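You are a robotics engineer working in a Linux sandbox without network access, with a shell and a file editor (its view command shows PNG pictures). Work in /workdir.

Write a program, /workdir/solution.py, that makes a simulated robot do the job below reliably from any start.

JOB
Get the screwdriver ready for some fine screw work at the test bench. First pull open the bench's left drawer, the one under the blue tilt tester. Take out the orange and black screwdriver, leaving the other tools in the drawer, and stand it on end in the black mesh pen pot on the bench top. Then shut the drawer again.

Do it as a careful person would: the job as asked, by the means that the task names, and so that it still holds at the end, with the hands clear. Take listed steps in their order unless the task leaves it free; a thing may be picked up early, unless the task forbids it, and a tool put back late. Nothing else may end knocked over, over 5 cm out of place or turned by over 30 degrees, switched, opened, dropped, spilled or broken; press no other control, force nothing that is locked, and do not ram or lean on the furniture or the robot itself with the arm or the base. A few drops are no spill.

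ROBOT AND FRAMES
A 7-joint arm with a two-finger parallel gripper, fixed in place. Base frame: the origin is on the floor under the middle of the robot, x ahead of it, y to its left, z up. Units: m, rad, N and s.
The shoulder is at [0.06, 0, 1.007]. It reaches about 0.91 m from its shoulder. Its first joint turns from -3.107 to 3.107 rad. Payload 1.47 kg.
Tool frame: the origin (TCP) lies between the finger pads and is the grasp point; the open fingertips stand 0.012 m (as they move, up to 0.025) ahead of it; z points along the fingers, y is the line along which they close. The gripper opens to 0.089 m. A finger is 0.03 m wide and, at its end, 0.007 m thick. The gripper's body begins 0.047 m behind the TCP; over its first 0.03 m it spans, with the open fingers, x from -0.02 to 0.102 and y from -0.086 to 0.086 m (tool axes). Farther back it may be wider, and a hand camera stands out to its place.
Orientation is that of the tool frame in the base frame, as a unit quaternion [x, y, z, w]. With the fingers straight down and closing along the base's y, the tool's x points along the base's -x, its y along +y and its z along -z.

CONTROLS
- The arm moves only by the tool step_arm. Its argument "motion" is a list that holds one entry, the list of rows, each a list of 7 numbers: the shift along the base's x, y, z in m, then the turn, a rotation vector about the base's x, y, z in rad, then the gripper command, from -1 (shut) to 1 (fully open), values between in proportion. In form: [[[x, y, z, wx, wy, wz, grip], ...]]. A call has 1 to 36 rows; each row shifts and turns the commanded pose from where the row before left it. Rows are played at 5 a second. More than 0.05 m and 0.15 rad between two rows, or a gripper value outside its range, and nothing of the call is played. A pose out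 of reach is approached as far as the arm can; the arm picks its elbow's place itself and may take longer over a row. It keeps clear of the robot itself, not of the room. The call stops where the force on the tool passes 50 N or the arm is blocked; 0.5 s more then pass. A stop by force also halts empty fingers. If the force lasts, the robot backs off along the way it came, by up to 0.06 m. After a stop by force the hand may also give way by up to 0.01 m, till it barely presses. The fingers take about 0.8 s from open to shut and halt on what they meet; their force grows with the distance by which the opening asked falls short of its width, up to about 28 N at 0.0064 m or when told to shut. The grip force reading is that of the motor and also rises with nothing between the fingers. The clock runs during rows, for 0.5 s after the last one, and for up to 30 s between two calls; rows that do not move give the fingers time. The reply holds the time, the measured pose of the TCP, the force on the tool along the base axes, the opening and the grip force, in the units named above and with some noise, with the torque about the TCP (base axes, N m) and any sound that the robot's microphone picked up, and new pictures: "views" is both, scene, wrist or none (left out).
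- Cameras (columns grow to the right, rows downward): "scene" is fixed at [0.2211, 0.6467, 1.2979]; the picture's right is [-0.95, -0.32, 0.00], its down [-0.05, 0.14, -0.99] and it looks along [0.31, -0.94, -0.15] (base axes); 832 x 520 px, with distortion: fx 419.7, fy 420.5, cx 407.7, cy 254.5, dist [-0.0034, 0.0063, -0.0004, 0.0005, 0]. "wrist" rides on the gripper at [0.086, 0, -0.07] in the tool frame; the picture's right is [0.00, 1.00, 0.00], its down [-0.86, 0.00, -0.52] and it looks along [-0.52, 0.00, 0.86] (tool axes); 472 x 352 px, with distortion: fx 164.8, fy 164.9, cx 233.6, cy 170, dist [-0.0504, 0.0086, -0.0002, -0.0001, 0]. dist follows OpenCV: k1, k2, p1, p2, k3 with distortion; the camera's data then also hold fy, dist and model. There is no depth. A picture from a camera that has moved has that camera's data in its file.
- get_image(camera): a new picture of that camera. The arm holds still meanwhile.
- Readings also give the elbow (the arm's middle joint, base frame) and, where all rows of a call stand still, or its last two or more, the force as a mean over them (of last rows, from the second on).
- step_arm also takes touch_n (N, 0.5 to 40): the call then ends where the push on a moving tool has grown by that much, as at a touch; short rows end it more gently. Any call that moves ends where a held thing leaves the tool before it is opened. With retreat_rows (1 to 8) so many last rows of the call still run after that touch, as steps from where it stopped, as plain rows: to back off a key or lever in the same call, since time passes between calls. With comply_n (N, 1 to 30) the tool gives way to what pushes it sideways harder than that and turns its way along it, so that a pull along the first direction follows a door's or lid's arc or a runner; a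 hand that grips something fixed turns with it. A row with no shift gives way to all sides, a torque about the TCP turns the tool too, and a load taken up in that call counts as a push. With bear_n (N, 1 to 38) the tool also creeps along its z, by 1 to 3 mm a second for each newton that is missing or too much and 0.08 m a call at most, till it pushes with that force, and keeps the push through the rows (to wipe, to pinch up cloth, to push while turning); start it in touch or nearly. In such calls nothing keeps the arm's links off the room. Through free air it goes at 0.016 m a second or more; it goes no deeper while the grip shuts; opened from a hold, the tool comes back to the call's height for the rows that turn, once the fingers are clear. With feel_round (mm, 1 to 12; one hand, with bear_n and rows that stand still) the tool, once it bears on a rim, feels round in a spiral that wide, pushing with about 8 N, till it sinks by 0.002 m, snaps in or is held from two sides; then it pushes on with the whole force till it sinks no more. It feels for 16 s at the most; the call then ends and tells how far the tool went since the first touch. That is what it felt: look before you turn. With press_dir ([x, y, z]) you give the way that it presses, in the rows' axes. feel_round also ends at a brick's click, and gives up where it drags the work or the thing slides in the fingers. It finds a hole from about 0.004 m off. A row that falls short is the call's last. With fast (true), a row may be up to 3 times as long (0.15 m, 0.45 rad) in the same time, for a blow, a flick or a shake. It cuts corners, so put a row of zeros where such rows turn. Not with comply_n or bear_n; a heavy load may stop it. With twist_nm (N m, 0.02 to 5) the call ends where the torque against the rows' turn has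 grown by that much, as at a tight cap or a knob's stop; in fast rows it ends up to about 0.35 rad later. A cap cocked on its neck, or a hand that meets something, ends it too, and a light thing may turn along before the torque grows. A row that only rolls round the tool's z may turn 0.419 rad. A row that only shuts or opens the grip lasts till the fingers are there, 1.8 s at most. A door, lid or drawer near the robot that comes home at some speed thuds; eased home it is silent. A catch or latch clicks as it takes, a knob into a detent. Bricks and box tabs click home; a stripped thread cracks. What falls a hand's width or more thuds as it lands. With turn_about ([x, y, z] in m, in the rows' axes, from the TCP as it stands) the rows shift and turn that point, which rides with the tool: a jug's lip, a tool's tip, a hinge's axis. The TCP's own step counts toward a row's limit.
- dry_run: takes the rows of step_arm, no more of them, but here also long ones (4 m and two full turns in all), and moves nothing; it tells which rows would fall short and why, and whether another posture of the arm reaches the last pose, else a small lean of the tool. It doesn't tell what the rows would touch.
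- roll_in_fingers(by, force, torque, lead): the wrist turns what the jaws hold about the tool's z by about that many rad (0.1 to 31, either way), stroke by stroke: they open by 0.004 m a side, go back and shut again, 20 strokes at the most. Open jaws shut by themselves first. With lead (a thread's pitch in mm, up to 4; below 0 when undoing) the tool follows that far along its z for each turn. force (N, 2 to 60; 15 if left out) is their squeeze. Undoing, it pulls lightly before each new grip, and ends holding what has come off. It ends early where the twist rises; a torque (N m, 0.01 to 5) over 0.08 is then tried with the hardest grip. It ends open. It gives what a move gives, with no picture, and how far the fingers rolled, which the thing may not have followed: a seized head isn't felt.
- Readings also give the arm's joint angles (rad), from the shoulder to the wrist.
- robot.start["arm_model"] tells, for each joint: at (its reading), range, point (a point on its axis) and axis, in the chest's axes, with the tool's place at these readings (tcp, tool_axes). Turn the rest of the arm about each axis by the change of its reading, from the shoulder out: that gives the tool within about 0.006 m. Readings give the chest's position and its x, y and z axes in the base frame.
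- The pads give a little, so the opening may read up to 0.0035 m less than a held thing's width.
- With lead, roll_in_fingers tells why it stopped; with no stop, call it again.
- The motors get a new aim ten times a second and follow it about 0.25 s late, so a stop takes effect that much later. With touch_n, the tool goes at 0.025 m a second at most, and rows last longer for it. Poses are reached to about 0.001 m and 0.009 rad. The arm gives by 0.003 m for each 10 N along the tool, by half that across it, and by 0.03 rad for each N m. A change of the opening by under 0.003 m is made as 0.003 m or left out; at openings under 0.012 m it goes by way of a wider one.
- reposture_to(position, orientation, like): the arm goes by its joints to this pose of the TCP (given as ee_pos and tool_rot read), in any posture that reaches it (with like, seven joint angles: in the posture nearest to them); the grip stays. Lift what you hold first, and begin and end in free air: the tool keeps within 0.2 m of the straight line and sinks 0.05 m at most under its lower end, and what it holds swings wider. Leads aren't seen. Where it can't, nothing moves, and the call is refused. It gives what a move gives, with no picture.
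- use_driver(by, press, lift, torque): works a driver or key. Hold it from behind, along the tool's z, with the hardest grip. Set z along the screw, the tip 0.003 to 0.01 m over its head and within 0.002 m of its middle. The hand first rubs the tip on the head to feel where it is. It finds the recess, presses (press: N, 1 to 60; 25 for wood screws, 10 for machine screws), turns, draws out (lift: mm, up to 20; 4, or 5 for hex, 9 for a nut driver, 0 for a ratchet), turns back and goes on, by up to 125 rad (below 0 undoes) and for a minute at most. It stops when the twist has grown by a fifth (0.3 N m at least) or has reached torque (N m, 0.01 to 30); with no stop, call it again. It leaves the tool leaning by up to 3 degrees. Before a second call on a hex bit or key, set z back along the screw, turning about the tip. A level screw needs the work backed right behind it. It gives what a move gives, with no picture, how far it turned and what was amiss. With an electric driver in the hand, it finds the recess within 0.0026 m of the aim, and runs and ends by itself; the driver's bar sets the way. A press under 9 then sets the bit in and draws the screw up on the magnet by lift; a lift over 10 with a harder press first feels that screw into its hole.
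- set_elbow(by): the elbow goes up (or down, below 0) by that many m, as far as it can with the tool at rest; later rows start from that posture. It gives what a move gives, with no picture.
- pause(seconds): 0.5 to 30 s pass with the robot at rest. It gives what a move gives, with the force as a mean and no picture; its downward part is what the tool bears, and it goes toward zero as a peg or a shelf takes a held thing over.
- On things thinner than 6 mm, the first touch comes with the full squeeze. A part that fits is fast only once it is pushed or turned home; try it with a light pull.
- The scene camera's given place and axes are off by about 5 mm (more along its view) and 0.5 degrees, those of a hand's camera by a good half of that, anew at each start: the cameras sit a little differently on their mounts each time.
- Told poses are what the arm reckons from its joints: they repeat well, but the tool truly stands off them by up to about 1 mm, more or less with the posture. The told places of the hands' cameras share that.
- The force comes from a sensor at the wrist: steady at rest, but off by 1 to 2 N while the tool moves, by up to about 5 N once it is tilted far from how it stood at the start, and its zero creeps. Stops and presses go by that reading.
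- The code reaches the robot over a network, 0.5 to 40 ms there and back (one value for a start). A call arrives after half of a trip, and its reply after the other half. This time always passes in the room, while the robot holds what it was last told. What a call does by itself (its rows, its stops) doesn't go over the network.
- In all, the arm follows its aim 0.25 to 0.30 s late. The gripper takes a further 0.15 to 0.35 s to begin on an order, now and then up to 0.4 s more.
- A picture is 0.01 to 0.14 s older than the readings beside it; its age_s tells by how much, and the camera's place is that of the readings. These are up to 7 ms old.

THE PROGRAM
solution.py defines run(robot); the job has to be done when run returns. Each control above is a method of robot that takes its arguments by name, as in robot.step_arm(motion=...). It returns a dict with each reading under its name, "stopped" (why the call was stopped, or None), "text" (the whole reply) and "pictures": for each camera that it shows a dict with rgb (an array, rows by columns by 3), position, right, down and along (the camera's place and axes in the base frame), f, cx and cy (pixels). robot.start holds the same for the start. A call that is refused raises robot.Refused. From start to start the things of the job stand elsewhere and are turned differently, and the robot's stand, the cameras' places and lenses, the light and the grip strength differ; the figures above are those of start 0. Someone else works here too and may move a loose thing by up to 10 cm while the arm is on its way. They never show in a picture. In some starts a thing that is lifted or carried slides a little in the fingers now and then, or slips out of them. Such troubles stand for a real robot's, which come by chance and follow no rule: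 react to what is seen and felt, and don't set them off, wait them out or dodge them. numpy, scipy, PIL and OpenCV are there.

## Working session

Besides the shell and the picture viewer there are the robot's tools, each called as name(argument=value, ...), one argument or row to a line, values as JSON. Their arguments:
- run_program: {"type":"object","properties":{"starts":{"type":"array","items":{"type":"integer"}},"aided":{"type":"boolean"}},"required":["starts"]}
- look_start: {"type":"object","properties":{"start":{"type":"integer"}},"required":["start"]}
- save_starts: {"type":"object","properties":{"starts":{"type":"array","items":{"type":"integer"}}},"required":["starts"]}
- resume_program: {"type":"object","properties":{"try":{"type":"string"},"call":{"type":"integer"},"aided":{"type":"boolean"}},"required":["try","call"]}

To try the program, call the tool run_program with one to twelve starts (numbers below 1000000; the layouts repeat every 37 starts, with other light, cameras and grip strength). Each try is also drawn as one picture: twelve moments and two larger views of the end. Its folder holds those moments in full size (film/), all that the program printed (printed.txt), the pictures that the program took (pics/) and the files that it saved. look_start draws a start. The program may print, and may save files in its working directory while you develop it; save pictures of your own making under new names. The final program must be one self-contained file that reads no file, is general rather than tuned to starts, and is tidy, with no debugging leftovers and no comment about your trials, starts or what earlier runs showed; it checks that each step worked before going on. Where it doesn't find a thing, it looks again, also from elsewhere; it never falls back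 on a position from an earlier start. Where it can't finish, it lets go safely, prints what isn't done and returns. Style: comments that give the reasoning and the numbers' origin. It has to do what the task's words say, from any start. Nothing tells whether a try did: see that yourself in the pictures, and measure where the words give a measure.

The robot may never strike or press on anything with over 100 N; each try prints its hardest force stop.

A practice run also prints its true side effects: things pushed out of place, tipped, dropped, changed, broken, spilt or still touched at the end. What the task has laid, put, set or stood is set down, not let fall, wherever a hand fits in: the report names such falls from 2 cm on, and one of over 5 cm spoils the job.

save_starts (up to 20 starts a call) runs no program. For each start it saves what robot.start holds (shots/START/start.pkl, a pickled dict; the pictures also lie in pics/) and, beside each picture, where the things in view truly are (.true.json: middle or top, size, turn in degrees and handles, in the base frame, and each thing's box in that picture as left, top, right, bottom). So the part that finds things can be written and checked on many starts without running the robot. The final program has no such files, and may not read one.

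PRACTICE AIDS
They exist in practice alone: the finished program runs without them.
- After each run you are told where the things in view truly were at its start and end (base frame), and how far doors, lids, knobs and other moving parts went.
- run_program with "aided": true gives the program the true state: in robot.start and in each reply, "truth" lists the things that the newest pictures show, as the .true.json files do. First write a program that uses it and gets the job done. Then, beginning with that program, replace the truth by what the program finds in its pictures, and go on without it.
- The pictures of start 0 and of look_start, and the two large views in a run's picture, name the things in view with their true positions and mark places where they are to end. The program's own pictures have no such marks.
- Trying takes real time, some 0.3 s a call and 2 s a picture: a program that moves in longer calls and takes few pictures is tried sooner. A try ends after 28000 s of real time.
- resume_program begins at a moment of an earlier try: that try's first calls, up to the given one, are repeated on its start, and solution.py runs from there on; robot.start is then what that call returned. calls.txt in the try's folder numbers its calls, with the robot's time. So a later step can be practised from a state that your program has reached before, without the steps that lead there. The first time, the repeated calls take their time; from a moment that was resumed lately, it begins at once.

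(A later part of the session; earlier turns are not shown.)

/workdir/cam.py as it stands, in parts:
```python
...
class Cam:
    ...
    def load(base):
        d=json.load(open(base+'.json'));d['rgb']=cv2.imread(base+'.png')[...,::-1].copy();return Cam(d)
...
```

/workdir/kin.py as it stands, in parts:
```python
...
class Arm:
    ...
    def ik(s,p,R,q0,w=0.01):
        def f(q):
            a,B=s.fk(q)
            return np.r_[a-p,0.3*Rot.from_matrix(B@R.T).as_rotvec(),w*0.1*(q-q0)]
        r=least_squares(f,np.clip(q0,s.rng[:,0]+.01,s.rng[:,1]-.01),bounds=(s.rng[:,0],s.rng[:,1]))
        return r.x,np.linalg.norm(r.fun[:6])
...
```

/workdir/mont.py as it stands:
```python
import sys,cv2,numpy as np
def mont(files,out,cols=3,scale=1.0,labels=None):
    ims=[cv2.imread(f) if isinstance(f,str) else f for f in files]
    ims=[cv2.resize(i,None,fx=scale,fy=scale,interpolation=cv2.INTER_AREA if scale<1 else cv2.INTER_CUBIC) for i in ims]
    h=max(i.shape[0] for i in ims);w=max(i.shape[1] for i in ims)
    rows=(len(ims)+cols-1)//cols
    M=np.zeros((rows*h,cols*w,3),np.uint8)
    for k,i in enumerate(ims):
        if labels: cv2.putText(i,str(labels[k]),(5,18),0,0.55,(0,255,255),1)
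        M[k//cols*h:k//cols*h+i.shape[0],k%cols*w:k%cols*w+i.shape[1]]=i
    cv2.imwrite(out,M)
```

View /workdir/v/a.png

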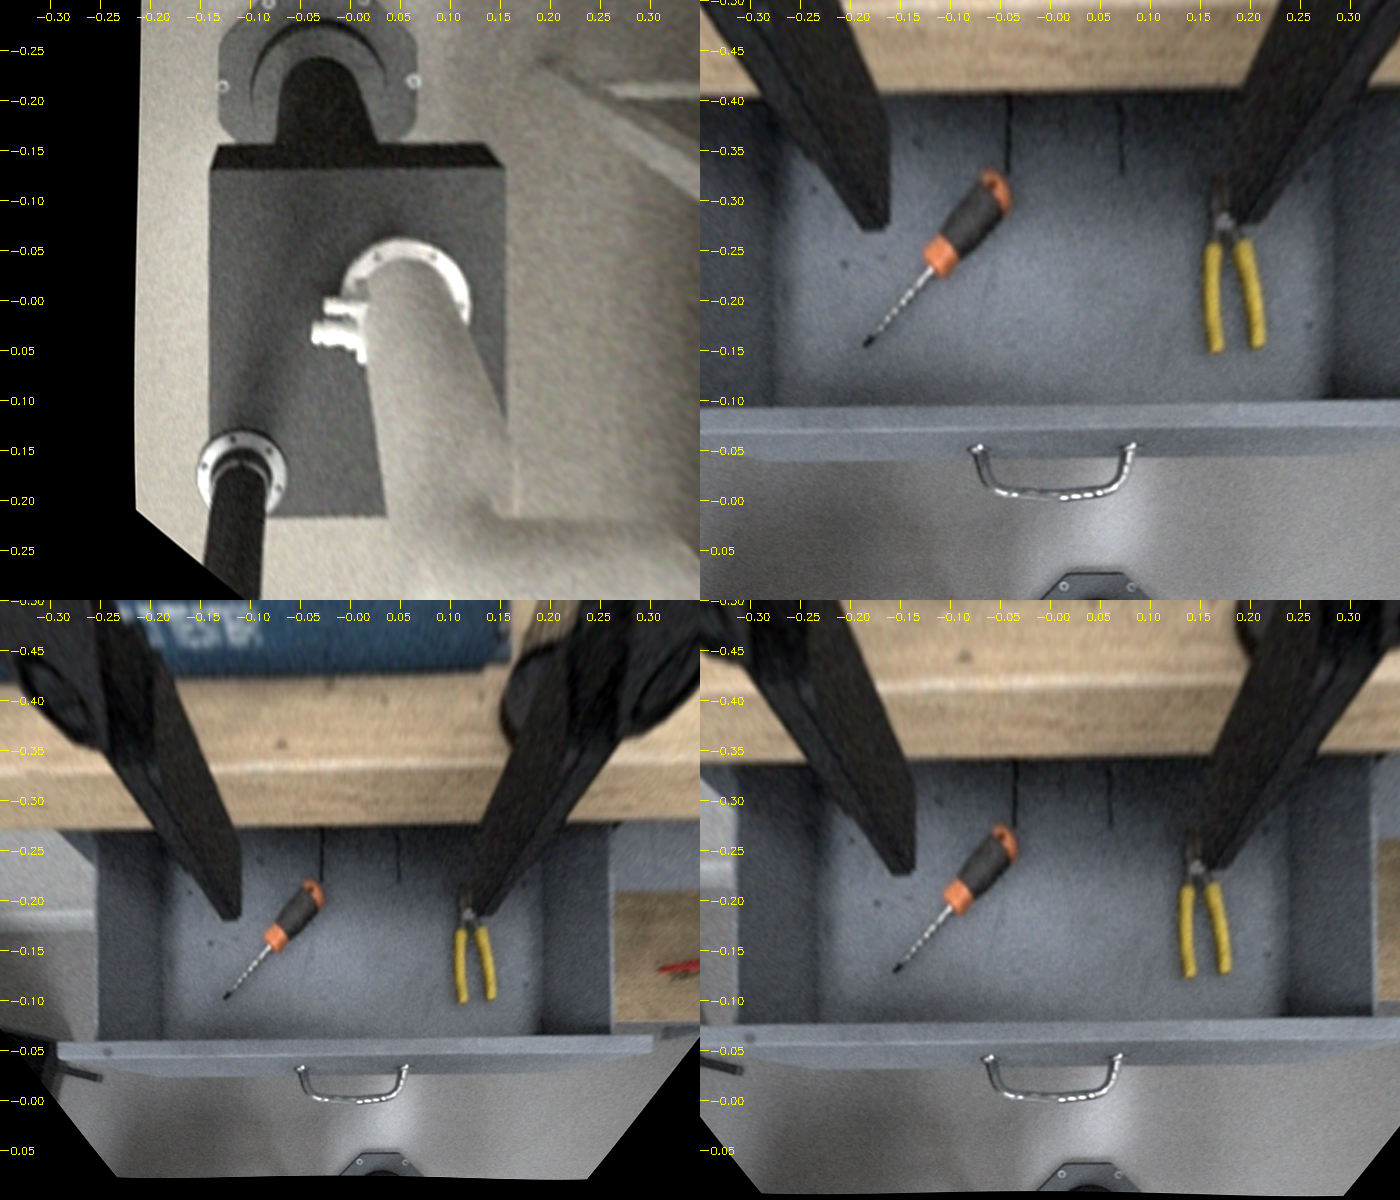

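```bash
cd /workdir; cat > base.py <<'E'
import numpy as np, json
from scipy.spatial.transform import Rotation as Rot
from scipy.optimize import least_squares
np.set_printoptions(precision=3,suppress=True,linewidth=200)
UP=np.array([0,0,1.])
def unit(v): return np.asarray(v,float)/np.linalg.norm(v)
def frame(z,x):
    z=unit(z);x=unit(x-z*(x@z));return np.c_[x,np.cross(z,x),z]
from kin import Arm
class Bot:
    def __init__(s,robot):
        s.r=robot;s.g=1;s.arm=Arm(robot.start);s.take(robot.start,True)
    def take(s,r,sync):
        s.last=r;s.mp=np.array(r['ee_pos']);s.mR=Rot.from_quat(r['tool_rot']).as_matrix();s.q=np.array(r['joint angles'])
        if sync or r['stopped']: s.p,s.R=s.mp,s.mR
    def log(s,n,p,R):
        r=s.last
        print(n,'t',r['t'],p,'err mm',np.round((s.mp-p)*1e3,1),'%.1f'%np.degrees(Rot.from_matrix(R@s.mR.T).magnitude()),'F',r['contact_force'],'w',r['width'],'q',np.round(s.q,2),r['stopped'] or '',[(k,v) for k,v in r.items() if k not in ('stopped','text','t','ee_pos','tool_rot','contact_force','wrist_torque','width','finger_force','joint angles','elbow','chest position','chest axes','pictures','truth','mean force',"joints allow a turn about the tool's z of")])
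    def go(s,p,R=None,g=None,views='none',v=0.04,n='',**kw):
        if g is not None:s.g=g
        if R is None:R=s.R
        d=p-s.p;w=Rot.from_matrix(R@s.R.T).as_rotvec()
        k=int(max(1,np.ceil(np.linalg.norm(d)/v),np.ceil(np.linalg.norm(w)/0.12)))
        rows=[list(map(float,np.r_[d/k,w/k,s.g]))]*k
        while rows:
            r=s.r.step_arm(motion=[rows[:36]],views=views if len(rows)<=36 else 'none',**kw);rows=rows[36:]
            if r['stopped']:break
        s.p,s.R=p,R
        s.take(r,'comply_n' in kw);s.log(n,p,R)
        return r
    def post(s,p,R,n=''):
        az=np.arctan2(p[1],p[0]-0.06)
        q,e=s.arm.ik(p,R,np.array([az,0,0,1.8,0,0.8,0]))
        r=s.r.reposture_to(position=list(map(float,p)),orientation=list(map(float,Rot.from_matrix(R).as_quat())),like=list(map(float,q)))
        s.take(r,True);print('like',q,e);s.log(n,p,R)
def grip(w): return 2*w/0.0888-1
def truth(r,name):
    x=[t for t in r['truth'] if name in t['name']]
    return x[0] if x else None
E
cat > solution.py <<'E'
import sys; sys.path.insert(0,'/workdir')
from base import *
def run(robot):
    b=Bot(robot)
    d=truth(robot.start,'drawer')
    H=np.array(d['handles'][0]);a=unit(d['axis']);l=np.cross(UP,a);O=H*[1,1,0]
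    P=lambda u,v,z:O+l*u+a*v+UP*z
    def pitch(t,x): 
        t=np.radians(t);return frame(-a*np.cos(t)-UP*np.sin(t),x)
    sh=np.array([0.06,0,0]); rad=unit(O-sh)
    b.post(sh+rad*0.42+UP*1.25,frame(rad-UP*1.2,UP),'survey')
    robot.get_image(camera='wrist')
    b.go(P(0,0.17,1.0),pitch(50,UP),views='wrist',n='look')
    b.go(P(0,0.10,0.86),pitch(35,l),g=grip(0.034),views='wrist',n='near')
    R=pitch(12,l)
    b.go(H-R[:,2]*0.035,R,n='pre',views='wrist')
    b.go(H-R[:,2]*0.003,R,v=0.01,n='in',touch_n=6)
    b.go(b.p,g=-1,n='shut')
    b.go(b.p+a*0.06,v=0.012,n='pull1')
    b.go(b.p,g=grip(0.03),n='open')
    R=pitch(55,l)
    b.go(H+a*0.06-R[:,2]*0.003,R,n='tilt')
    b.go(b.p,g=-1,n='shut')
    b.go(b.p+a*0.12,v=0.015,n='pull2')
    b.go(b.p,g=grip(0.03),n='open')
    b.go(b.p-R[:,2]*0.04,n='back')
    b.go(P(0,0.18-0.02,0.92),pitch(80,l),g=grip(0.045),n='up')
    R=pitch(90,l)
    b.go(P(0,0.18-0.047,0.90),R,n='over')
    b.go(P(0,0.18-0.047,0.85),R,n='down',touch_n=6)
    b.go(b.p,g=-1,n='shut')
    b.go(b.p+a*0.22,v=0.015,n='pull3')
    b.go(b.p,g=grip(0.045),n='open')
    b.go(b.p+UP*0.08,n='up')
    r=b.go(P(0,0.2,1.02),pitch(90,l),g=1,views='wrist',n='see1')
    print('TRUTH',json.dumps(r['truth']))
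    r=b.go(P(0,0.12,1.02),frame(-UP-a*0.3,-a),views='wrist',n='see2')
    print('TRUTH',json.dumps(r['truth']))
E
```

```text
(no output)
```

run_program(
  starts=[14,9,27],
  aided=true,
)

```text
start 14: the program ran to its end; ended at 45 s after 23 calls; force stops 0; side effects: none; picture: runs/005_start14/film.png
truly, at the start (base frame, m): left test bench drawer middle [0.799, 0.135, 0.778], slid to 0.0 (shut 0.0, open 0.415); pen pot middle [0.635, -0.02, 0.949], turned 0.0 degrees
truly, at the end (base frame, m): left test bench drawer middle [0.616, 0.135, 0.778], slid to 0.1835 (shut 0.0, open 0.415); pen pot middle [0.635, -0.02, 0.949], turned 0.0 degrees; return key middle [0.706, 0.315, 0.943], slid to -0.0 (shut 0.0, open 0.005); thin hex key middle [0.645, 0.115, 0.749], turned 2.0 degrees; gauge power switch middle [0.706, -0.1, 0.95], turned to -7.0 degrees (shut -7.0, open 7.0); thick hex key middle [0.66, 0.23, 0.749], turned -2.0 degrees; tilt plate middle [0.82, 0.233, 0.978], turned to -0.0 degrees (shut 0.0, open 45.0); pliers middle [0.662, -0.045, 0.755], turned 6.0 degrees; zero key middle [0.706, -0.195, 0.948], slid to -0.0 (shut 0.0, open 0.005); gauge pad middle [0.834, -0.15, 1.018], slid to -0.0 (shut 0.0, open 0.02)
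truly, parts that move: left test bench drawer slides from 0 (shut) to 415 (open) mm: 0 at the start, 0 to 183.5 on the way, 183.5 at the end; gauge power switch turns from -7 (shut) to 7 (open) degrees: -7 at the start, -7 to -7 on the way, -7 at the end; return key slides from 0 (shut) to 5 (open) mm: -0 at the start, -0 to -0 on the way, -0 at the end; start key slides from 0 (shut) to 5 (open) mm: -0 at the start, -0 to -0 on the way, -0 at the end; tilt plate turns from 0 (shut) to 45 (open) degrees: -0 at the start, -0 to -0 on the way, -0 at the end; tilt tester power switch turns from -7 (shut) to 7 (open) degrees: -7 at the start, -7 to -7 on the way, -7 at the end; zero key slides from 0 (shut) to 5 (open) mm: -0 at the start, -0 to -0 on the way, -0 at the end; gauge pad slides from 0 (shut) to 20 (open) mm: -0 at the start, -0 to -0 on the way, -0 at the end
"centre": [0.82, 0.233, 0.978], "moves": "turns", "axis": [1.0, 0.0, 0.0], "pivot": [0.8, 0.08, 0.976], "now": -0.0, "shut_open": [0.0, 45.0]}, {"name": "tilt tester power switch", "centre": [0.706, 0.435, 0.945], "handles": [[0.694, 0.435, 0.949]], "moves": "turns", "axis": [0.0, -1.0, 0.0], "pivot": [0.706, 0.435, 0.944], "now": -7.0, "shut_open": [-7.0, 7.0]}, {"name": "zero key", "centre": [0.706, -0.195, 0.948], "handles": [[0.706, -0.195, 0.954]], "moves": "slides", "axis": [0.0, 0.0, -1.0], "now": -0.0, "shut_open": [0.0, 0.005]}]
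see2 t 44.6 [0.496 0.135 1.02 ] err mm [-1.   0.5  0.5] 0.8 F [-0.6, 0.3, -0.3] w 0.0889 q [-0.64  0.76  1.66  1.71  2.11 -1.41 -2.02]  []
TRUTH [{"name": "left test bench drawer", "centre": [0.616, 0.135, 0.778], "handles": [[0.433, 0.135, 0.798]], "moves": "slides", "axis": [-1.0, 0.0, 0.0], "now": 0.1835, "shut_open": [0.0, 0.415]}, {"name": "pen pot", "centre": [0.635, -0.02, 0.949], "size": [0.08, 0.08, 0.098], "yaw": 0.0, "tilt": 0, "foot_top_z": [0.9, 0.998]}, {"name": "return key", "centre": [0.706, 0.315, 0.943], "handles": [[0.706, 0.315, 0.949]], "moves": "slides", "axis": [0.0, 0.0, -1.0], "now": -0.0, "shut_open": [0.0, 0.005]}, {"name": "gauge power switch", "centre": [0.706, -0.1, 0.95], "handles": [[0.694, -0.1, 0.954]], "moves": "turns", "axis": [0.0, -1.0, 0.0], "pivot": [0.706, -0.1, 0.949], "now": -7.0, "shut_open": [-7.0, 7.0]}, {"name": "start key", "centre": [0.706, 0.375, 0.943], "handles": [[0.706, 0.375, 0.949]], "moves": "slides", "axis": [0.0, 0.0, -1.0], "now": -0.0, "shut_open": [0.0, 0.005]}, {"name": "tilt plate", "centre": [0.82, 0.233, 0.978], "moves": "turns", "axis": [1.0, 0.0, 0.0], "pivot": [0.8, 0.08, 0.976], "now": -0.0, "shut_open": [0.0, 45.0]}, {"name": "pliers", "centre": [0.662, -0.045, 0.755], "size": [0.173, 0.04, 0.016], "yaw": 6.0, "tilt": 1, "foot_top_z": [0.745, 0.764], "handles": [[0.621, -0.041, 0.754]]}, {"name": "tilt tester power switch", "centre": [0.706, 0.435, 0.945], "handles": [[0.694, 0.435, 0.949]], "moves": "turns", "axis": [0.0, -1.0, 0.0], "pivot": [0.706, 0.435, 0.944], "now": -7.0, "shut_open": [-7.0, 7.0]}, {"name": "zero key", "centre": [0.706, -0.195, 0.948], "handles": [[0.706, -0.195, 0.954]], "moves": "slides", "axis": [0.0, 0.0, -1.0], "now": -0.0, "shut_open": [0.0, 0.005]}, {"name": "gauge pad",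 "centre": [0.834, -0.15, 1.018], "handles": [[0.834, -0.15, 1.024]], "moves": "slides", "axis": [0.0, 0.0, -1.0], "now": -0.0, "shut_open": [0.0, 0.02]}]

start 9: the program ran to its end; ended at 45 s after 23 calls; force stops 0; side effects: none; picture: runs/005_start9/film.png
truly, at the start (base frame, m): left test bench drawer middle [0.661, -0.469, 0.778], slid to 0.0 (shut 0.0, open 0.415); pen pot middle [0.435, -0.463, 0.949], turned -45.0 degrees; gauge power switch middle [0.429, -0.57, 0.95], turned to -7.0 degrees (shut -7.0, open 7.0)
truly, at the end (base frame, m): left test bench drawer middle [0.374, -0.183, 0.778], slid to 0.4052 (shut 0.0, open 0.415); cross screwdriver middle [0.53, 0.002, 0.762], turned 118.0 degrees; pen pot middle [0.435, -0.463, 0.949], turned -45.0 degrees; thin hex key middle [0.448, -0.338, 0.749], turned -43.0 degrees; thick hex key middle [0.54, -0.267, 0.749], turned -47.0 degrees; return key middle [0.722, -0.276, 0.943], slid to -0.0 (shut 0.0, open 0.005); start key middle [0.764, -0.234, 0.943], slid to -0.0 (shut 0.0, open 0.005); pliers middle [0.28, -0.343, 0.755], turned -39.0 degrees; tilt plate middle [0.745, -0.415, 0.978], turned to -0.0 degrees (shut 0.0, open 45.0); tilt tester power switch middle [0.807, -0.191, 0.945], turned to -7.0 degrees (shut -7.0, open 7.0); zero key middle [0.362, -0.637, 0.948], slid to -0.0 (shut 0.0, open 0.005)
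truly, parts that move: left test bench drawer slides from 0 (shut) to 415 (open) mm: 0 at the start, 0 to 405.2 on the way, 405.2 at the end; gauge power switch turns from -7 (shut) to 7 (open) degrees: -7 at the start, -7 to -7 on the way, -7 at the end; return key slides from 0 (shut) to 5 (open) mm: -0 at the start, -0 to -0 on the way, -0 at the end; start key slides from 0 (shut) to 5 (open) mm: -0 at the start, -0 to -0 on the way, -0 at the end; tilt plate turns from 0 (shut) to 45 (open) degrees: -0 at the start, -0 to -0 on the way, -0 at the end; tilt tester power switch turns from -7 (shut) to 7 (open) degrees: -7 at the start, -7 to -7 on the way, -7 at the end; zero key slides from 0 (shut) to 5 (open) mm: -0 at the start, -0 to -0 on the way, -0 at the end; gauge pad slides from 0 (shut) to 20 (open) mm: -0 at the start, -0 to -0 on the way, -0 at the end
ame": "zero key", "centre": [0.362, -0.637, 0.948], "handles": [[0.362, -0.637, 0.954]], "moves": "slides", "axis": [0.0, 0.0, -1.0], "now": -0.0, "shut_open": [0.0, 0.005]}]
see2 t 44.6 [ 0.446 -0.255  1.02 ] err mm [-2.4  2.5  0.1] 0.2 F [0.1, 0.3, -0.3] w 0.0889 q [-1.4  -0.38  0.75  2.25  0.28  0.9   0.  ]  []
TRUTH [{"name": "left test bench drawer", "centre": [0.374, -0.183, 0.778], "handles": [[0.245, -0.053, 0.798]], "moves": "slides", "axis": [-0.71, 0.71, 0.0], "now": 0.4052, "shut_open": [0.0, 0.415]}, {"name": "cross screwdriver", "centre": [0.53, 0.002, 0.762], "size": [0.204, 0.034, 0.031], "yaw": 118.0, "tilt": 0, "foot_top_z": [0.747, 0.778], "handles": [[0.557, -0.048, 0.762]]}, {"name": "pen pot", "centre": [0.435, -0.463, 0.949], "size": [0.08, 0.08, 0.098], "yaw": -45.0, "tilt": 0, "foot_top_z": [0.9, 0.998]}, {"name": "thin hex key", "centre": [0.448, -0.338, 0.749], "size": [0.076, 0.029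, 0.003], "yaw": -43.0, "tilt": 0, "foot_top_z": [0.747, 0.75], "handles": [[0.434, -0.342, 0.749]]}, {"name": "thick hex key", "centre": [0.54, -0.267, 0.749], "size": [0.095, 0.036, 0.005], "yaw": -47.0, "tilt": 0, "foot_top_z": [0.747, 0.752], "handles": [[0.523, -0.27, 0.749]]}, {"name": "return key", "centre": [0.722, -0.276, 0.943], "handles": [[0.722, -0.276, 0.949]], "moves": "slides", "axis": [0.0, 0.0, -1.0], "now": -0.0, "shut_open": [0.0, 0.005]}, {"name": "start key", "centre": [0.764, -0.234, 0.943], "handles": [[0.764, -0.234, 0.949]], "moves": "slides", "axis": [0.0, 0.0, -1.0], "now": -0.0, "shut_open": [0.0, 0.005]}, {"name": "pliers", "centre": [0.28, -0.343, 0.755], "size": [0.173, 0.04, 0.016], "yaw": -39.0, "tilt": 1, "foot_top_z": [0.745, 0.764], "handles": [[0.253, -0.312, 0.754]]}, {"name": "tilt plate", "centre": [0.745, -0.415, 0.978], "moves": "turns", "axis": [0.71, -0.71, 0.0], "pivot": [0.622, -0.509, 0.976], "now": -0.0, "shut_open": [0.0, 45.0]}, {"name": "tilt tester power switch", "centre": [0.807, -0.191, 0.945], "handles": [[0.798, -0.182, 0.949]], "moves": "turns", "axis": [-0.71, -0.71, 0.0], "pivot": [0.807, -0.191, 0.944], "now": -7.0, "shut_open": [-7.0, 7.0]}, {"name": "zero key", "centre": [0.362, -0.637, 0.948], "handles": [[0.362, -0.637, 0.954]], "moves": "slides", "axis": [0.0, 0.0, -1.0], "now": -0.0, "shut_open": [0.0, 0.005]}, {"name": "gauge pad", "centre": [0.484, -0.696, 1.018], "handles": [[0.484, -0.696, 1.024]], "moves": "slides", "axis": [0.0, 0.0, -1.0], "now": -0.0, "shut_open": [0.0, 0.02]}]

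start 27: the program ran to its end; ended at 41 s after 23 calls; force stops 0; side effects: none; picture: runs/005_start27/film.png
truly, at the start (base frame, m): left test bench drawer middle [0.185, -0.799, 0.778], slid to 0.0 (shut 0.0, open 0.415); pen pot middle [0.03, -0.635, 0.949], turned -90.0 degrees
truly, at the end (base frame, m): left test bench drawer middle [0.185, -0.395, 0.778], slid to 0.404 (shut 0.0, open 0.415); cross screwdriver middle [0.165, -0.377, 0.762], turned -23.0 degrees; pen pot middle [0.03, -0.635, 0.949], turned -90.0 degrees; thick hex key middle [0.243, -0.502, 0.749], turned -92.0 degrees; thin hex key middle [0.128, -0.487, 0.749], turned -88.0 degrees; return key middle [0.365, -0.706, 0.943], slid to -0.0 (shut 0.0, open 0.005); gauge power switch middle [-0.05, -0.706, 0.95], turned to -7.0 degrees (shut -7.0, open 7.0); start key middle [0.425, -0.706, 0.943], slid to -0.0 (shut 0.0, open 0.005); pliers middle [0.005, -0.442, 0.755], turned -84.0 degrees; tilt plate middle [0.283, -0.82, 0.978], turned to -0.0 degrees (shut 0.0, open 45.0); tilt tester power switch middle [0.485, -0.706, 0.945], turned to -7.0 degrees (shut -7.0, open 7.0); gauge pad middle [-0.1, -0.834, 1.018], slid to -0.0 (shut 0.0, open 0.02)
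truly, parts that move: left test bench drawer slides from 0 (shut) to 415 (open) mm: 0 at the start, 0 to 404 on the way, 404 at the end; return key slides from 0 (shut) to 5 (open) mm: -0 at the start, -0 to -0 on the way, -0 at the end; gauge power switch turns from -7 (shut) to 7 (open) degrees: -7 at the start, -7 to -7 on the way, -7 at the end; start key slides from 0 (shut) to 5 (open) mm: -0 at the start, -0 to -0 on the way, -0 at the end; tilt plate turns from 0 (shut) to 45 (open) degrees: -0 at the start, -0 to -0 on the way, -0 at the end; tilt tester power switch turns from -7 (shut) to 7 (open) degrees: -7 at the start, -7 to -7 on the way, -7 at the end; gauge pad slides from 0 (shut) to 20 (open) mm: -0 at the start, -0 to -0 on the way, -0 at the end
dles": [[0.485, -0.694, 0.949]], "moves": "turns", "axis": [-1.0, 0.0, 0.0], "pivot": [0.485, -0.706, 0.944], "now": -7.0, "shut_open": [-7.0, 7.0]}]
see2 t 41.3 [ 0.185 -0.496  1.02 ] err mm [0.9 0.7 0.1] 0.4 F [0.0, 0.1, -0.2] w 0.0883 q [-2.04  0.81  1.46  1.42  2.1  -1.43 -2.21]  []
TRUTH [{"name": "left test bench drawer", "centre": [0.185, -0.395, 0.778], "handles": [[0.185, -0.212, 0.798]], "moves": "slides", "axis": [0.0, 1.0, 0.0], "now": 0.404, "shut_open": [0.0, 0.415]}, {"name": "cross screwdriver", "centre": [0.165, -0.377, 0.762], "size": [0.204, 0.034, 0.031], "yaw": -23.0, "tilt": 0, "foot_top_z": [0.747, 0.778], "handles": [[0.113, -0.355, 0.762]]}, {"name": "pen pot", "centre": [0.03, -0.635, 0.949], "size": [0.08, 0.08, 0.098], "yaw": -90.0, "tilt": 0, "foot_top_z": [0.9, 0.998]}, {"name": "thick hex key", "centre": [0.243, -0.502, 0.749], "size": [0.095, 0.036, 0.005], "yaw": -92.0, "tilt": 0, "foot_top_z": [0.747, 0.752], "handles": [[0.228, -0.492, 0.749]]}, {"name": "thin hex key", "centre":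 [0.128, -0.487, 0.749], "size": [0.076, 0.029, 0.003], "yaw": -88.0, "tilt": 0, "foot_top_z": [0.747, 0.75], "handles": [[0.115, -0.48, 0.749]]}, {"name": "return key", "centre": [0.365, -0.706, 0.943], "handles": [[0.365, -0.706, 0.949]], "moves": "slides", "axis": [0.0, 0.0, -1.0], "now": -0.0, "shut_open": [0.0, 0.005]}, {"name": "gauge power switch", "centre": [-0.05, -0.706, 0.95], "handles": [[-0.05, -0.693, 0.954]], "moves": "turns", "axis": [-1.0, 0.0, 0.0], "pivot": [-0.05, -0.706, 0.949], "now": -7.0, "shut_open": [-7.0, 7.0]}, {"name": "start key", "centre": [0.425, -0.706, 0.943], "handles": [[0.425, -0.706, 0.949]], "moves": "slides", "axis": [0.0, 0.0, -1.0], "now": -0.0, "shut_open": [0.0, 0.005]}, {"name": "pliers", "centre": [0.005, -0.442, 0.755], "size": [0.173, 0.04, 0.016], "yaw": -84.0, "tilt": 1, "foot_top_z": [0.745, 0.764], "handles": [[0.009, -0.401, 0.754]]}, {"name": "tilt plate", "centre": [0.283, -0.82, 0.978], "moves": "turns", "axis": [0.0, -1.0, 0.0], "pivot": [0.13, -0.8, 0.976], "now": -0.0, "shut_open": [0.0, 45.0]}, {"name": "tilt tester power switch", "centre": [0.485, -0.706, 0.945], "handles": [[0.485, -0.694, 0.949]], "moves": "turns", "axis": [-1.0, 0.0, 0.0], "pivot": [0.485, -0.706, 0.944], "now": -7.0, "shut_open": [-7.0, 7.0]}, {"name": "gauge pad", "centre": [-0.1, -0.834, 1.018], "handles": [[-0.1, -0.834, 1.024]], "moves": "slides", "axis": [0.0, 0.0, -1.0], "now": -0.0, "shut_open": [0.0, 0.02]}]
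```

```bash
cd /workdir; for s in 14 9; do grep -v TRUTH runs/005_start$s/printed.txt | cut -c1-220; done; python3 -c "
from mont import *
import glob
f=sorted(glob.glob('runs/005_start9/pics/*wrist.png'));print(f)
mont(f[1:],'v/a.png',3,1.2)
"
```

```text
like [ 0.239 -0.622 -0.001  2.081  0.     0.987 -0.001] 3.4218006832220794e-06
survey t 3.7 [0.468 0.099 1.25 ] err mm [-0.2 -0.2  0.4] 0.2 F [-0.2, 0.7, -0.6] w 0.0889 q [ 0.25 -0.62 -0.01  2.08 -0.01  0.99  0.  ]  []
look t 5.7 [0.446 0.135 1.   ] err mm [ 0.3  0.3 -1.3] 0.2 F [-0.2, 1.1, -0.4] w 0.0889 q [ 0.04 -0.66  0.38  2.79 -0.11  0.33  0.51]  []
near t 9.3 [0.516 0.135 0.86 ] err mm [ 0.8  0.5 -0.8] 0.3 F [0.3, 0.3, -0.5] w 0.0337 q [-1.67 -0.46  2.18  2.78  0.3  -0.72  1.98]  []
pre t 10.7 [0.582 0.135 0.805] err mm [ 0.   0.7 -0.8] 0.4 F [-0.2, 1.2, -0.4] w 0.0337 q [-1.95 -1.18  2.45  2.41  0.55 -1.2   2.3 ]  []
in t 12.6 [0.613 0.135 0.799] err mm [-0.3  0.6 -0.8] 0.4 F [-0.7, 1.0, -0.3] w 0.0337 q [-2.02 -1.22  2.44  2.31  0.52 -1.16  2.28]  []
shut t 14.0 [0.613 0.135 0.799] err mm [0.3 0.5 1. ] 0.6 F [-1.9, 1.5, 3.5] w 0.0112 q [-2.02 -1.21  2.44  2.31  0.52 -1.16  2.28]  []
pull1 t 15.8 [0.553 0.135 0.799] err mm [1.9 0.6 1. ] 0.8 F [2.8, 2.1, 2.6] w 0.0112 q [-1.92 -1.18  2.49  2.47  0.61 -1.25  2.31]  []
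open t 17.4 [0.553 0.135 0.799] err mm [1.9 0.5 1. ] 0.7 F [-0.2, 1.3, -0.3] w 0.0297 q [-1.92 -1.18  2.49  2.47  0.61 -1.25  2.31]  []
tilt t 19.4 [0.554 0.135 0.8  ] err mm [ 0.2  0.1 -0.9] 0.3 F [0.0, 0.3, -0.1] w 0.0297 q [-2.09 -0.42  2.39  2.53 -0.15 -0.28  2.15]  []
shut t 20.8 [0.554 0.135 0.8  ] err mm [1.5 0.3 0.4] 0.4 F [2.4, 0.4, 1.2] w 0.0121 q [-2.09 -0.42  2.39  2.52 -0.15 -0.27  2.15]  []
pull2 t 23.0 [0.434 0.135 0.8  ] err mm [1.6 0.3 0.1] 0.5 F [1.4, 0.7, 4.2] w 0.0121 q [-1.37 -0.31  1.94  2.9   0.21 -0.38  2.03]  []
open t 24.6 [0.434 0.135 0.8  ] err mm [1.6 0.3 0.1] 0.6 F [0.2, 0.5, -0.3] w 0.0297 q [-1.37 -0.31  1.94  2.9   0.21 -0.38  2.03]  []
back t 26.2 [0.411 0.135 0.833] err mm [-0.1  0.6 -0.7] 0.1 F [-0.1, 0.3, -0.7] w 0.0297 q [-1.25 -0.01  2.09  2.82  1.31 -0.44  1.04]  []
up t 28.6 [0.456 0.135 0.92 ] err mm [-0.4  0.8 -0.5] 1.1 F [-0.3, 0.1, -0.3] w 0.0444 q [-2.67 -0.23  3.05  1.87  3.06 -0.88 -1.14]  []
over t 29.4 [0.483 0.135 0.9  ] err mm [-20.9   0.8  14.7] 8.9 F [-0.1, 0.1, -0.1] w 0.0444 q [-2.67 -0.29  3.05  1.81  3.06 -0.92 -1.14]  [('out of reach, approached as far as the arm can', 'row 1 (row 1: joint 3, 5 at 
down t 31.9 [0.483 0.135 0.85 ] err mm [-20.8   1.   28.1] 9.1 F [-1.1, 0.3, 1.1] w 0.0444 q [-2.65 -0.33  3.02  1.86  3.07 -0.82 -1.14] stopped in row 2: the force on the tool changed by as much as was asked; the comman
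shut t 33.5 [0.462 0.136 0.878] err mm [-0.6 -0.2 -0.4] 0.4 F [0.1, 0.5, -0.1] w 0.0 q [-2.66 -0.33  3.02  1.86  3.08 -0.82 -1.15]  []
pull3 t 37.1 [0.242 0.136 0.878] err mm [-0.5  0.   0.1] 0.4 F [-0.6, 0.3, -0.3] w 0.0 q [-1.56  0.34  2.54  2.61  2.68 -0.82 -0.24]  []
open t 38.5 [0.242 0.136 0.878] err mm [-0.5  0.   0. ] 0.5 F [-0.5, 0.2, -0.3] w 0.0449 q [-1.56  0.33  2.54  2.61  2.68 -0.82 -0.25]  []
up t 39.5 [0.242 0.136 0.958] err mm [-1.  -0.3 -0.1] 0.6 F [0.0, 0.3, -0.1] w 0.0449 q [-1.49  0.5   2.56  2.47  2.67 -1.11 -0.23]  []
see1 t 41.1 [0.416 0.135 1.02 ] err mm [-0.4  0.4  0.1] 0.7 F [0.0, 0.0, -0.3] w 0.0889 q [-0.64  0.49  1.41  1.69  2.66 -1.39 -0.74]  []
see2 t 44.6 [0.496 0.135 1.02 ] err mm [-1.   0.5  0.5] 0.8 F [-0.6, 0.3, -0.3] w 0.0889 q [-0.64  0.76  1.66  1.71  2.11 -1.41 -2.02]  []
like [-0.625 -0.622 -0.     2.08   0.001  0.989  0.001] 3.411157626324287e-06
survey t 3.2 [ 0.401 -0.246  1.25 ] err mm [-0.3 -0.1 -0.4] 0.1 F [0.1, 0.1, -0.1] w 0.0889 q [-0.61 -0.62 -0.01  2.08 -0.01  0.99  0.01]  []
look t 5.2 [ 0.411 -0.22   1.   ] err mm [-0.3  0.1 -0.4] 0.3 F [0.4, 0.3, -0.1] w 0.0889 q [-0.77 -0.63  0.26  2.79 -0.12  0.28  0.39]  []
near t 8.5 [ 0.46  -0.269  0.86 ] err mm [-0.5 -0.1  0. ] 0.2 F [0.2, 0.1, 0.2] w 0.0343 q [-1.15  0.44  0.82  2.7   0.61 -1.    1.17]  []
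pre t 9.8 [ 0.507 -0.316  0.805] err mm [-0.5  0.8  0.6] 0.2 F [0.5, -0.4, 0.0] w 0.0343 q [-0.96  1.06  0.5   2.31  0.16 -1.59  1.17]  []
in t 11.7 [ 0.529 -0.338  0.799] err mm [-0.4  1.1  0.1] 0.2 F [0.0, -0.1, -0.2] w 0.0343 q [-0.95  1.09  0.48  2.2   0.15 -1.51  1.16]  []
shut t 13.0 [ 0.529 -0.338  0.799] err mm [-0.5  1.1 -0.3] 0.4 F [-0.2, 0.0, 0.0] w 0.0113 q [-0.95  1.09  0.48  2.2   0.15 -1.51  1.16]  []
pull1 t 14.8 [ 0.486 -0.295  0.799] err mm [ 0.1  0.6 -0.3] 0.4 F [1.7, -0.8, -0.3] w 0.0113 q [-0.75  1.02  0.29  2.38  0.23 -1.65  1.39]  []
open t 16.1 [ 0.486 -0.295  0.799] err mm [-0.7  1.1 -0.2] 0.3 F [0.2, -0.4, -0.1] w 0.0296 q [-0.75  1.02  0.29  2.39  0.23 -1.64  1.38]  []
tilt t 18.8 [ 0.487 -0.296  0.8  ] err mm [-1.2  0.1 -0.3] 0.3 F [0.2, 0.1, -0.2] w 0.0296 q [-0.63  0.38  0.26  2.42  0.91 -0.38  0.96]  []
shut t 20.9 [ 0.487 -0.296  0.8  ] err mm [-1.  -0.1  0. ] 0.3 F [1.4, -2.4, -0.1] w 0.0121 q [-0.63  0.38  0.26  2.42  0.91 -0.39  0.97]  []
pull2 t 23.1 [ 0.403 -0.212  0.8  ] err mm [-2.1  0.4  0.1] 0.3 F [-1.9, -3.1, 0.5] w 0.0121 q [-0.75  0.17  0.49  2.86  0.73 -0.56  1.31]  []
open t 24.2 [ 0.403 -0.212  0.8  ] err mm [-1.2  1.   0.1] 0.2 F [0.2, -0.3, -0.2] w 0.0296 q [-0.75  0.16  0.49  2.85  0.74 -0.54  1.31]  []
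back t 25.2 [ 0.386 -0.195  0.833] err mm [-1.1  1.1  0.1] 0.1 F [-0.1, -0.1, 0.1] w 0.0296 q [-0.69 -0.06  0.53  2.92  0.95 -0.38  1.2 ]  []
up t 27.1 [ 0.418 -0.227  0.92 ] err mm [-0.9  1.1  0.5] 0.3 F [0.8, -0.4, -0.2] w 0.0445 q [-1.68 -0.46  1.08  2.44  0.51  0.81  1.42]  []
over t 28.0 [ 0.437 -0.246  0.9  ] err mm [-1.5  1.5  0.6] 0.2 F [0.0, 0.1, 0.4] w 0.0445 q [-2.23 -0.2   1.62  2.22  0.25  0.92  1.59]  []
down t 31.3 [ 0.437 -0.246  0.85 ] err mm [-0.6  1.4  0.7] 0.1 F [0.4, 0.1, -0.2] w 0.0445 q [-2.48 -0.32  1.88  2.27  0.42  0.81  1.47]  []
shut t 32.9 [ 0.437 -0.246  0.85 ] err mm [0.2 0.4 0.9] 0.3 F [1.8, -1.6, -0.1] w 0.0218 q [-2.49 -0.32  1.88  2.27  0.42  0.81  1.47]  []
pull3 t 36.7 [ 0.281 -0.09   0.85 ] err mm [-1.1  1.4  0.8] 0.4 F [0.3, -1.5, -0.1] w 0.0218 q [-1.18 -0.99  0.89  2.93  0.81  1.12  1.35]  []
open t 37.8 [ 0.281 -0.09   0.85 ] err mm [-0.9  1.5  0.8] 0.1 F [0.4, 0.2, -0.1] w 0.0449 q [-1.18 -0.98  0.9   2.93  0.8   1.13  1.36]  []
up t 38.8 [ 0.281 -0.09   0.93 ] err mm [-1.8  1.4  0.5] 0.1 F [-0.1, 0.6, 0.0] w 0.0449 q [-1.28 -1.15  0.73  2.77  0.66  1.44  1.32]  []
see1 t 41.1 [ 0.39  -0.199  1.02 ] err mm [-1.4  2.4  0. ] 0.2 F [0.4, 0.1, -0.4] w 0.0889 q [-1.69 -0.61  0.92  2.19  0.48  1.38  1.38]  []
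see2 t 44.6 [ 0.446 -0.255  1.02 ] err mm [-2.4  2.5  0.1] 0.2 F [0.1, 0.3, -0.3] w 0.0889 q [-1.4  -0.38  0.75  2.25  0.28  0.9   0.  ]  []
['runs/005_start9/pics/000_wrist.png', 'runs/005_start9/pics/002_wrist.png', 'runs/005_start9/pics/003_wrist.png', 'runs/005_start9/pics/005_wrist.png', 'runs/005_start9/pics/006_wrist.png', 'runs/005_start9/pics/028_wrist.png', 'runs/005_start9/pics/029_wrist.png']
```

View /workdir/v/a.png

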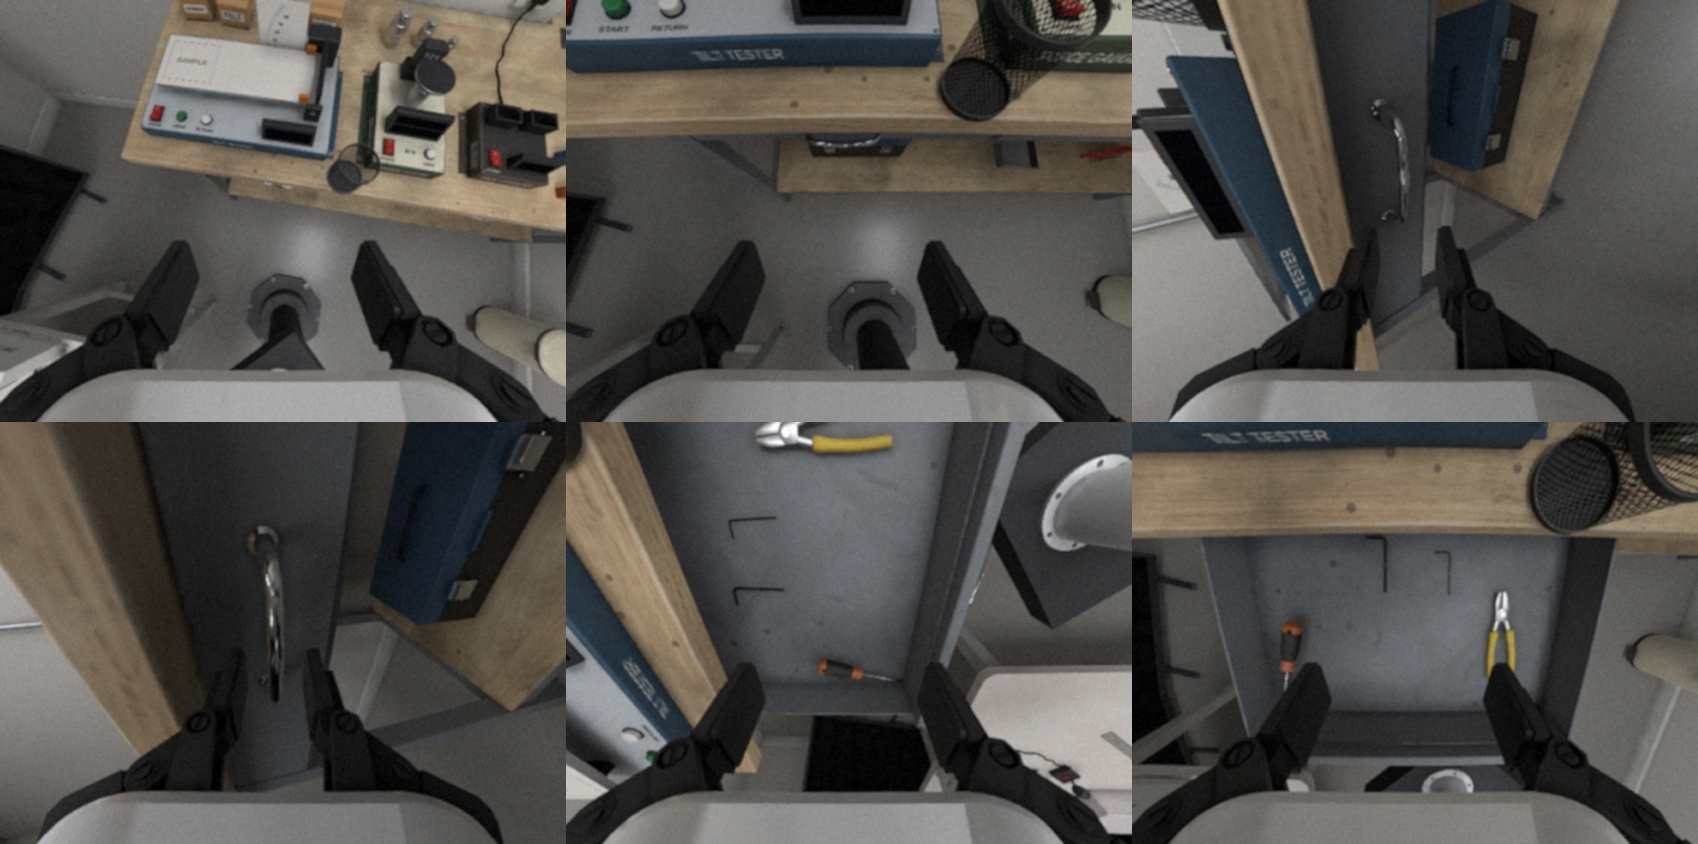

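```bash
cd /workdir; cat > t1.py <<'E'
from base import *
import pickle,re
for s in (14,9,27):
    A=Arm(pickle.load(open(f'shots/{s}/start.pkl','rb')))
    Q=[];N=[]
    for l in open(f'runs/005_start{s}/printed.txt'):
        m=re.search(r' q \[([^\]]*)\]',l)
        if m: Q.append(np.array(m.group(1).split(),float));N.append(l.split()[0])
    for i in range(1,len(Q)):
        if np.abs(Q[i]-Q[i-1]).max()<0.05: continue
        p0,R0=A.fk(Q[i-1]);p1,R1=A.fk(Q[i]);q=Q[i-1].copy();w=Rot.from_matrix(R1@R0.T).as_rotvec()
        for t in np.linspace(0,1,101)[1:]:
            p,R,P,X=A.fk(q,True);J=np.r_[np.cross(X,p-P).T,X.T]
            e=np.r_[p0+(p1-p0)*t-p,Rot.from_matrix(Rot.from_rotvec(w*t).as_matrix()@R0@R.T).as_rotvec()]
            q+=np.linalg.pinv(J)@e
        print(s,N[i],Q[i],np.round(q-Q[i],2))
E
python3 t1.py; cat runs/005_start14/calls.txt | cut -c1-200 | head -30; grep -E "^(over|down)" runs/005_start14/printed.txt
```

```text
14 look [ 0.04 -0.66  0.38  2.79 -0.11  0.33  0.51] [ 0.  0. -0. -0. -0.  0.  0.]
14 near [-1.67 -0.46  2.18  2.78  0.3  -0.72  1.98] [ 0.01 -0.01 -0.01  0.   -0.01  0.    0.01]
14 pre [-1.95 -1.18  2.45  2.41  0.55 -1.2   2.3 ] [-0.01  0.01  0.01 -0.    0.   -0.   -0.01]
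14 in [-2.02 -1.22  2.44  2.31  0.52 -1.16  2.28] [ 0.01 -0.01 -0.01  0.   -0.    0.01  0.01]
14 pull1 [-1.92 -1.18  2.49  2.47  0.61 -1.25  2.31] [-0.01  0.01  0.01 -0.   -0.   -0.01 -0.01]
14 tilt [-2.09 -0.42  2.39  2.53 -0.15 -0.28  2.15] [-0.01  0.    0.01  0.    0.03  0.   -0.02]
14 pull2 [-1.37 -0.31  1.94  2.9   0.21 -0.38  2.03] [ 0. -0. -0.  0. -0.  0.  0.]
14 back [-1.25 -0.01  2.09  2.82  1.31 -0.44  1.04] [ 0.67 -0.29 -0.82  0.15 -0.85  0.21  0.81]
14 up [-2.67 -0.23  3.05  1.87  3.06 -0.88 -1.14] [ 0.54 -0.06 -0.66  0.    0.25 -0.01 -0.24]
14 over [-2.67 -0.29  3.05  1.81  3.06 -0.92 -1.14] [-0.  0.  0.  0. -0. -0.  0.]
14 down [-2.65 -0.33  3.02  1.86  3.07 -0.82 -1.14] [-0.02  0.    0.03  0.   -0.01 -0.    0.01]
14 pull3 [-1.56  0.34  2.54  2.61  2.68 -0.82 -0.24] [-0.85 -0.08  0.69 -0.03  0.3   0.07 -0.4 ]
14 up [-1.49  0.5   2.56  2.47  2.67 -1.11 -0.23] [-0.08 -0.02  0.05 -0.01  0.03  0.02 -0.05]
14 see1 [-0.64  0.49  1.41  1.69  2.66 -1.39 -0.74] [ 0.02 -0.04 -0.06 -0.01  0.05  0.02 -0.05]
14 see2 [-0.64  0.76  1.66  1.71  2.11 -1.41 -2.02] [-0. -0. -0. -0.  0.  0. -0.]
9 look [-0.77 -0.63  0.26  2.79 -0.12  0.28  0.39] [-0.01 -0.    0.01  0.    0.02 -0.   -0.01]
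9 near [-1.15  0.44  0.82  2.7   0.61 -1.    1.17] [-0.  0.  0. -0.  0. -0. -0.]
9 pre [-0.96  1.06  0.5   2.31  0.16 -1.59  1.17] [-0.  0.  0. -0. -0. -0. -0.]
9 in [-0.95  1.09  0.48  2.2   0.15 -1.51  1.16] [-0.  0.  0. -0. -0. -0. -0.]
9 pull1 [-0.75  1.02  0.29  2.38  0.23 -1.65  1.39] [-0.2   0.07  0.2  -0.01 -0.08 -0.03 -0.2 ]
9 tilt [-0.63  0.38  0.26  2.42  0.91 -0.38  0.96] [ 0.01 -0.   -0.01  0.   -0.01  0.    0.01]
9 pull2 [-0.75  0.17  0.49  2.86  0.73 -0.56  1.31] [-0.  0.  0. -0.  0. -0. -0.]
9 back [-0.69 -0.06  0.53  2.92  0.95 -0.38  1.2 ] [-0.01 -0.    0.01  0.   -0.    0.    0.  ]
9 up [-1.68 -0.46  1.08  2.44  0.51  0.81  1.42] [ 0.75  0.71 -0.6  -0.57  2.4  -1.7  -2.54]
9 over [-2.23 -0.2   1.62  2.22  0.25  0.92  1.59] [-0.01  0.02  0.01  0.   -0.03 -0.01  0.02]
9 down [-2.48 -0.32  1.88  2.27  0.42  0.81  1.47] [-0.01  0.01  0.01  0.   -0.01 -0.    0.01]
9 pull3 [-1.18 -0.99  0.89  2.93  0.81  1.12  1.35] [ 0.05  0.04 -0.05  0.01 -0.05 -0.04  0.04]
9 up [-1.28 -1.15  0.73  2.77  0.66  1.44  1.32] [ 0.07  0.05 -0.04  0.01 -0.05 -0.05  0.06]
9 see1 [-1.69 -0.61  0.92  2.19  0.48  1.38  1.38] [-0.01 -0.01  0.01 -0.    0.01  0.01 -0.01]
9 see2 [-1.4  -0.38  0.75  2.25  0.28  0.9   0.  ] [-0. -0.  0. -0.  0.  0. -0.]
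27 look [-1.62 -0.42  0.35  2.63 -0.26  0.25  0.54] [ 0.  0. -0. -0. -0.  0.  0.]
27 near [-2.05  0.74  1.06  2.46  0.78 -1.12  0.8 ] [-1.45 -1.27  1.2   0.15 -0.65  0.45  1.23]
27 pre [-1.82  1.2   0.7   2.12  0.16 -1.51  0.93] [ 0. -0. -0.  0.  0.  0.  0.]
27 in [-1.8   1.23  0.67  2.    0.16 -1.43  0.93] [-0.01  0.01  0.01 -0.   -0.   -0.   -0.01]
27 pull1 [-1.82  1.22  0.69  2.19  0.15 -1.6   0.95] [ 0.01 -0.01 -0.01  0.    0.    0.    0.01]
27 tilt [-1.88  0.76  0.92  2.05  1.36 -0.72  0.24] [ 0.01 -0.01 -0.01  0.    0.    0.01  0.  ]
27 pull2 [-2.03  0.58  1.1   2.55  1.15 -0.83  0.72] [-0.01  0.02  0.02 -0.    0.   -0.02 -0.01]
27 back [-2.15  0.41  1.28  2.61  1.32 -0.74  0.66] [ 0.01 -0.01 -0.01  0.    0.    0.01  0.01]
27 up [-2.1   0.82  1.37  1.71  2.16 -1.24 -0.53] [-0.01  0.02  0.02  0.   -0.02 -0.02  0.01]
27 over [-1.92  1.03  1.28  1.34  2.17 -1.44 -0.7 ] [-0.  0.  0.  0. -0. -0.  0.]
27 down [-1.92  1.07  1.23  1.42  2.13 -1.34 -0.67] [-0.    0.    0.01  0.   -0.01 -0.    0.  ]
27 pull3 [-2.43  0.62  1.64  2.4   2.35 -0.96 -0.25] [-0.   -0.01 -0.01 -0.    0.01  0.01 -0.01]
27 up [-2.56  0.65  1.87  2.27  2.47 -1.18 -0.32] [ 0.  0.  0.  0. -0. -0.  0.]
27 see1 [-2.06  0.79  1.46  1.45  2.36 -1.58 -0.66] [-0.01  0.04  0.05  0.01 -0.05 -0.03  0.03]
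27 see2 [-2.04  0.81  1.46  1.42  2.1  -1.43 -2.21] [-0.01  0.16  0.19  0.02 -0.2  -0.14  0.08]
1 3.7 s reposture_to
2 3.7 s get_image
3 5.7 s step_arm
4 9.3 s step_arm
5 10.7 s step_arm
6 12.6 s step_arm
7 14.0 s step_arm
8 15.8 s step_arm
9 17.4 s step_arm
10 19.4 s step_arm
11 20.8 s step_arm
12 23.0 s step_arm
13 24.6 s step_arm
14 26.2 s step_arm
15 28.6 s step_arm
16 29.4 s step_arm
17 31.9 s step_arm
18 33.5 s step_arm
19 37.1 s step_arm
20 38.5 s step_arm
21 39.5 s step_arm
22 41.1 s step_arm
23 44.6 s step_arm
over t 29.4 [0.483 0.135 0.9  ] err mm [-20.9   0.8  14.7] 8.9 F [-0.1, 0.1, -0.1] w 0.0444 q [-2.67 -0.29  3.05  1.81  3.06 -0.92 -1.14]  [('out of reach, approached as far as the arm can', 'row 1 (row 1: joint 3, 5 at its end (1 is at the shoulder); short by 0.009 m and 0.07 rad)')]
down t 31.9 [0.483 0.135 0.85 ] err mm [-20.8   1.   28.1] 9.1 F [-1.1, 0.3, 1.1] w 0.0444 q [-2.65 -0.33  3.02  1.86  3.07 -0.82 -1.14] stopped in row 2: the force on the tool changed by as much as was asked; the commanded pose now lies on the row's line, as far along as the tool got [('stopped in row 2', "the force on the tool changed by as much as was asked; the commanded pose now lies on the row's line, as far along as the tool got")]
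```

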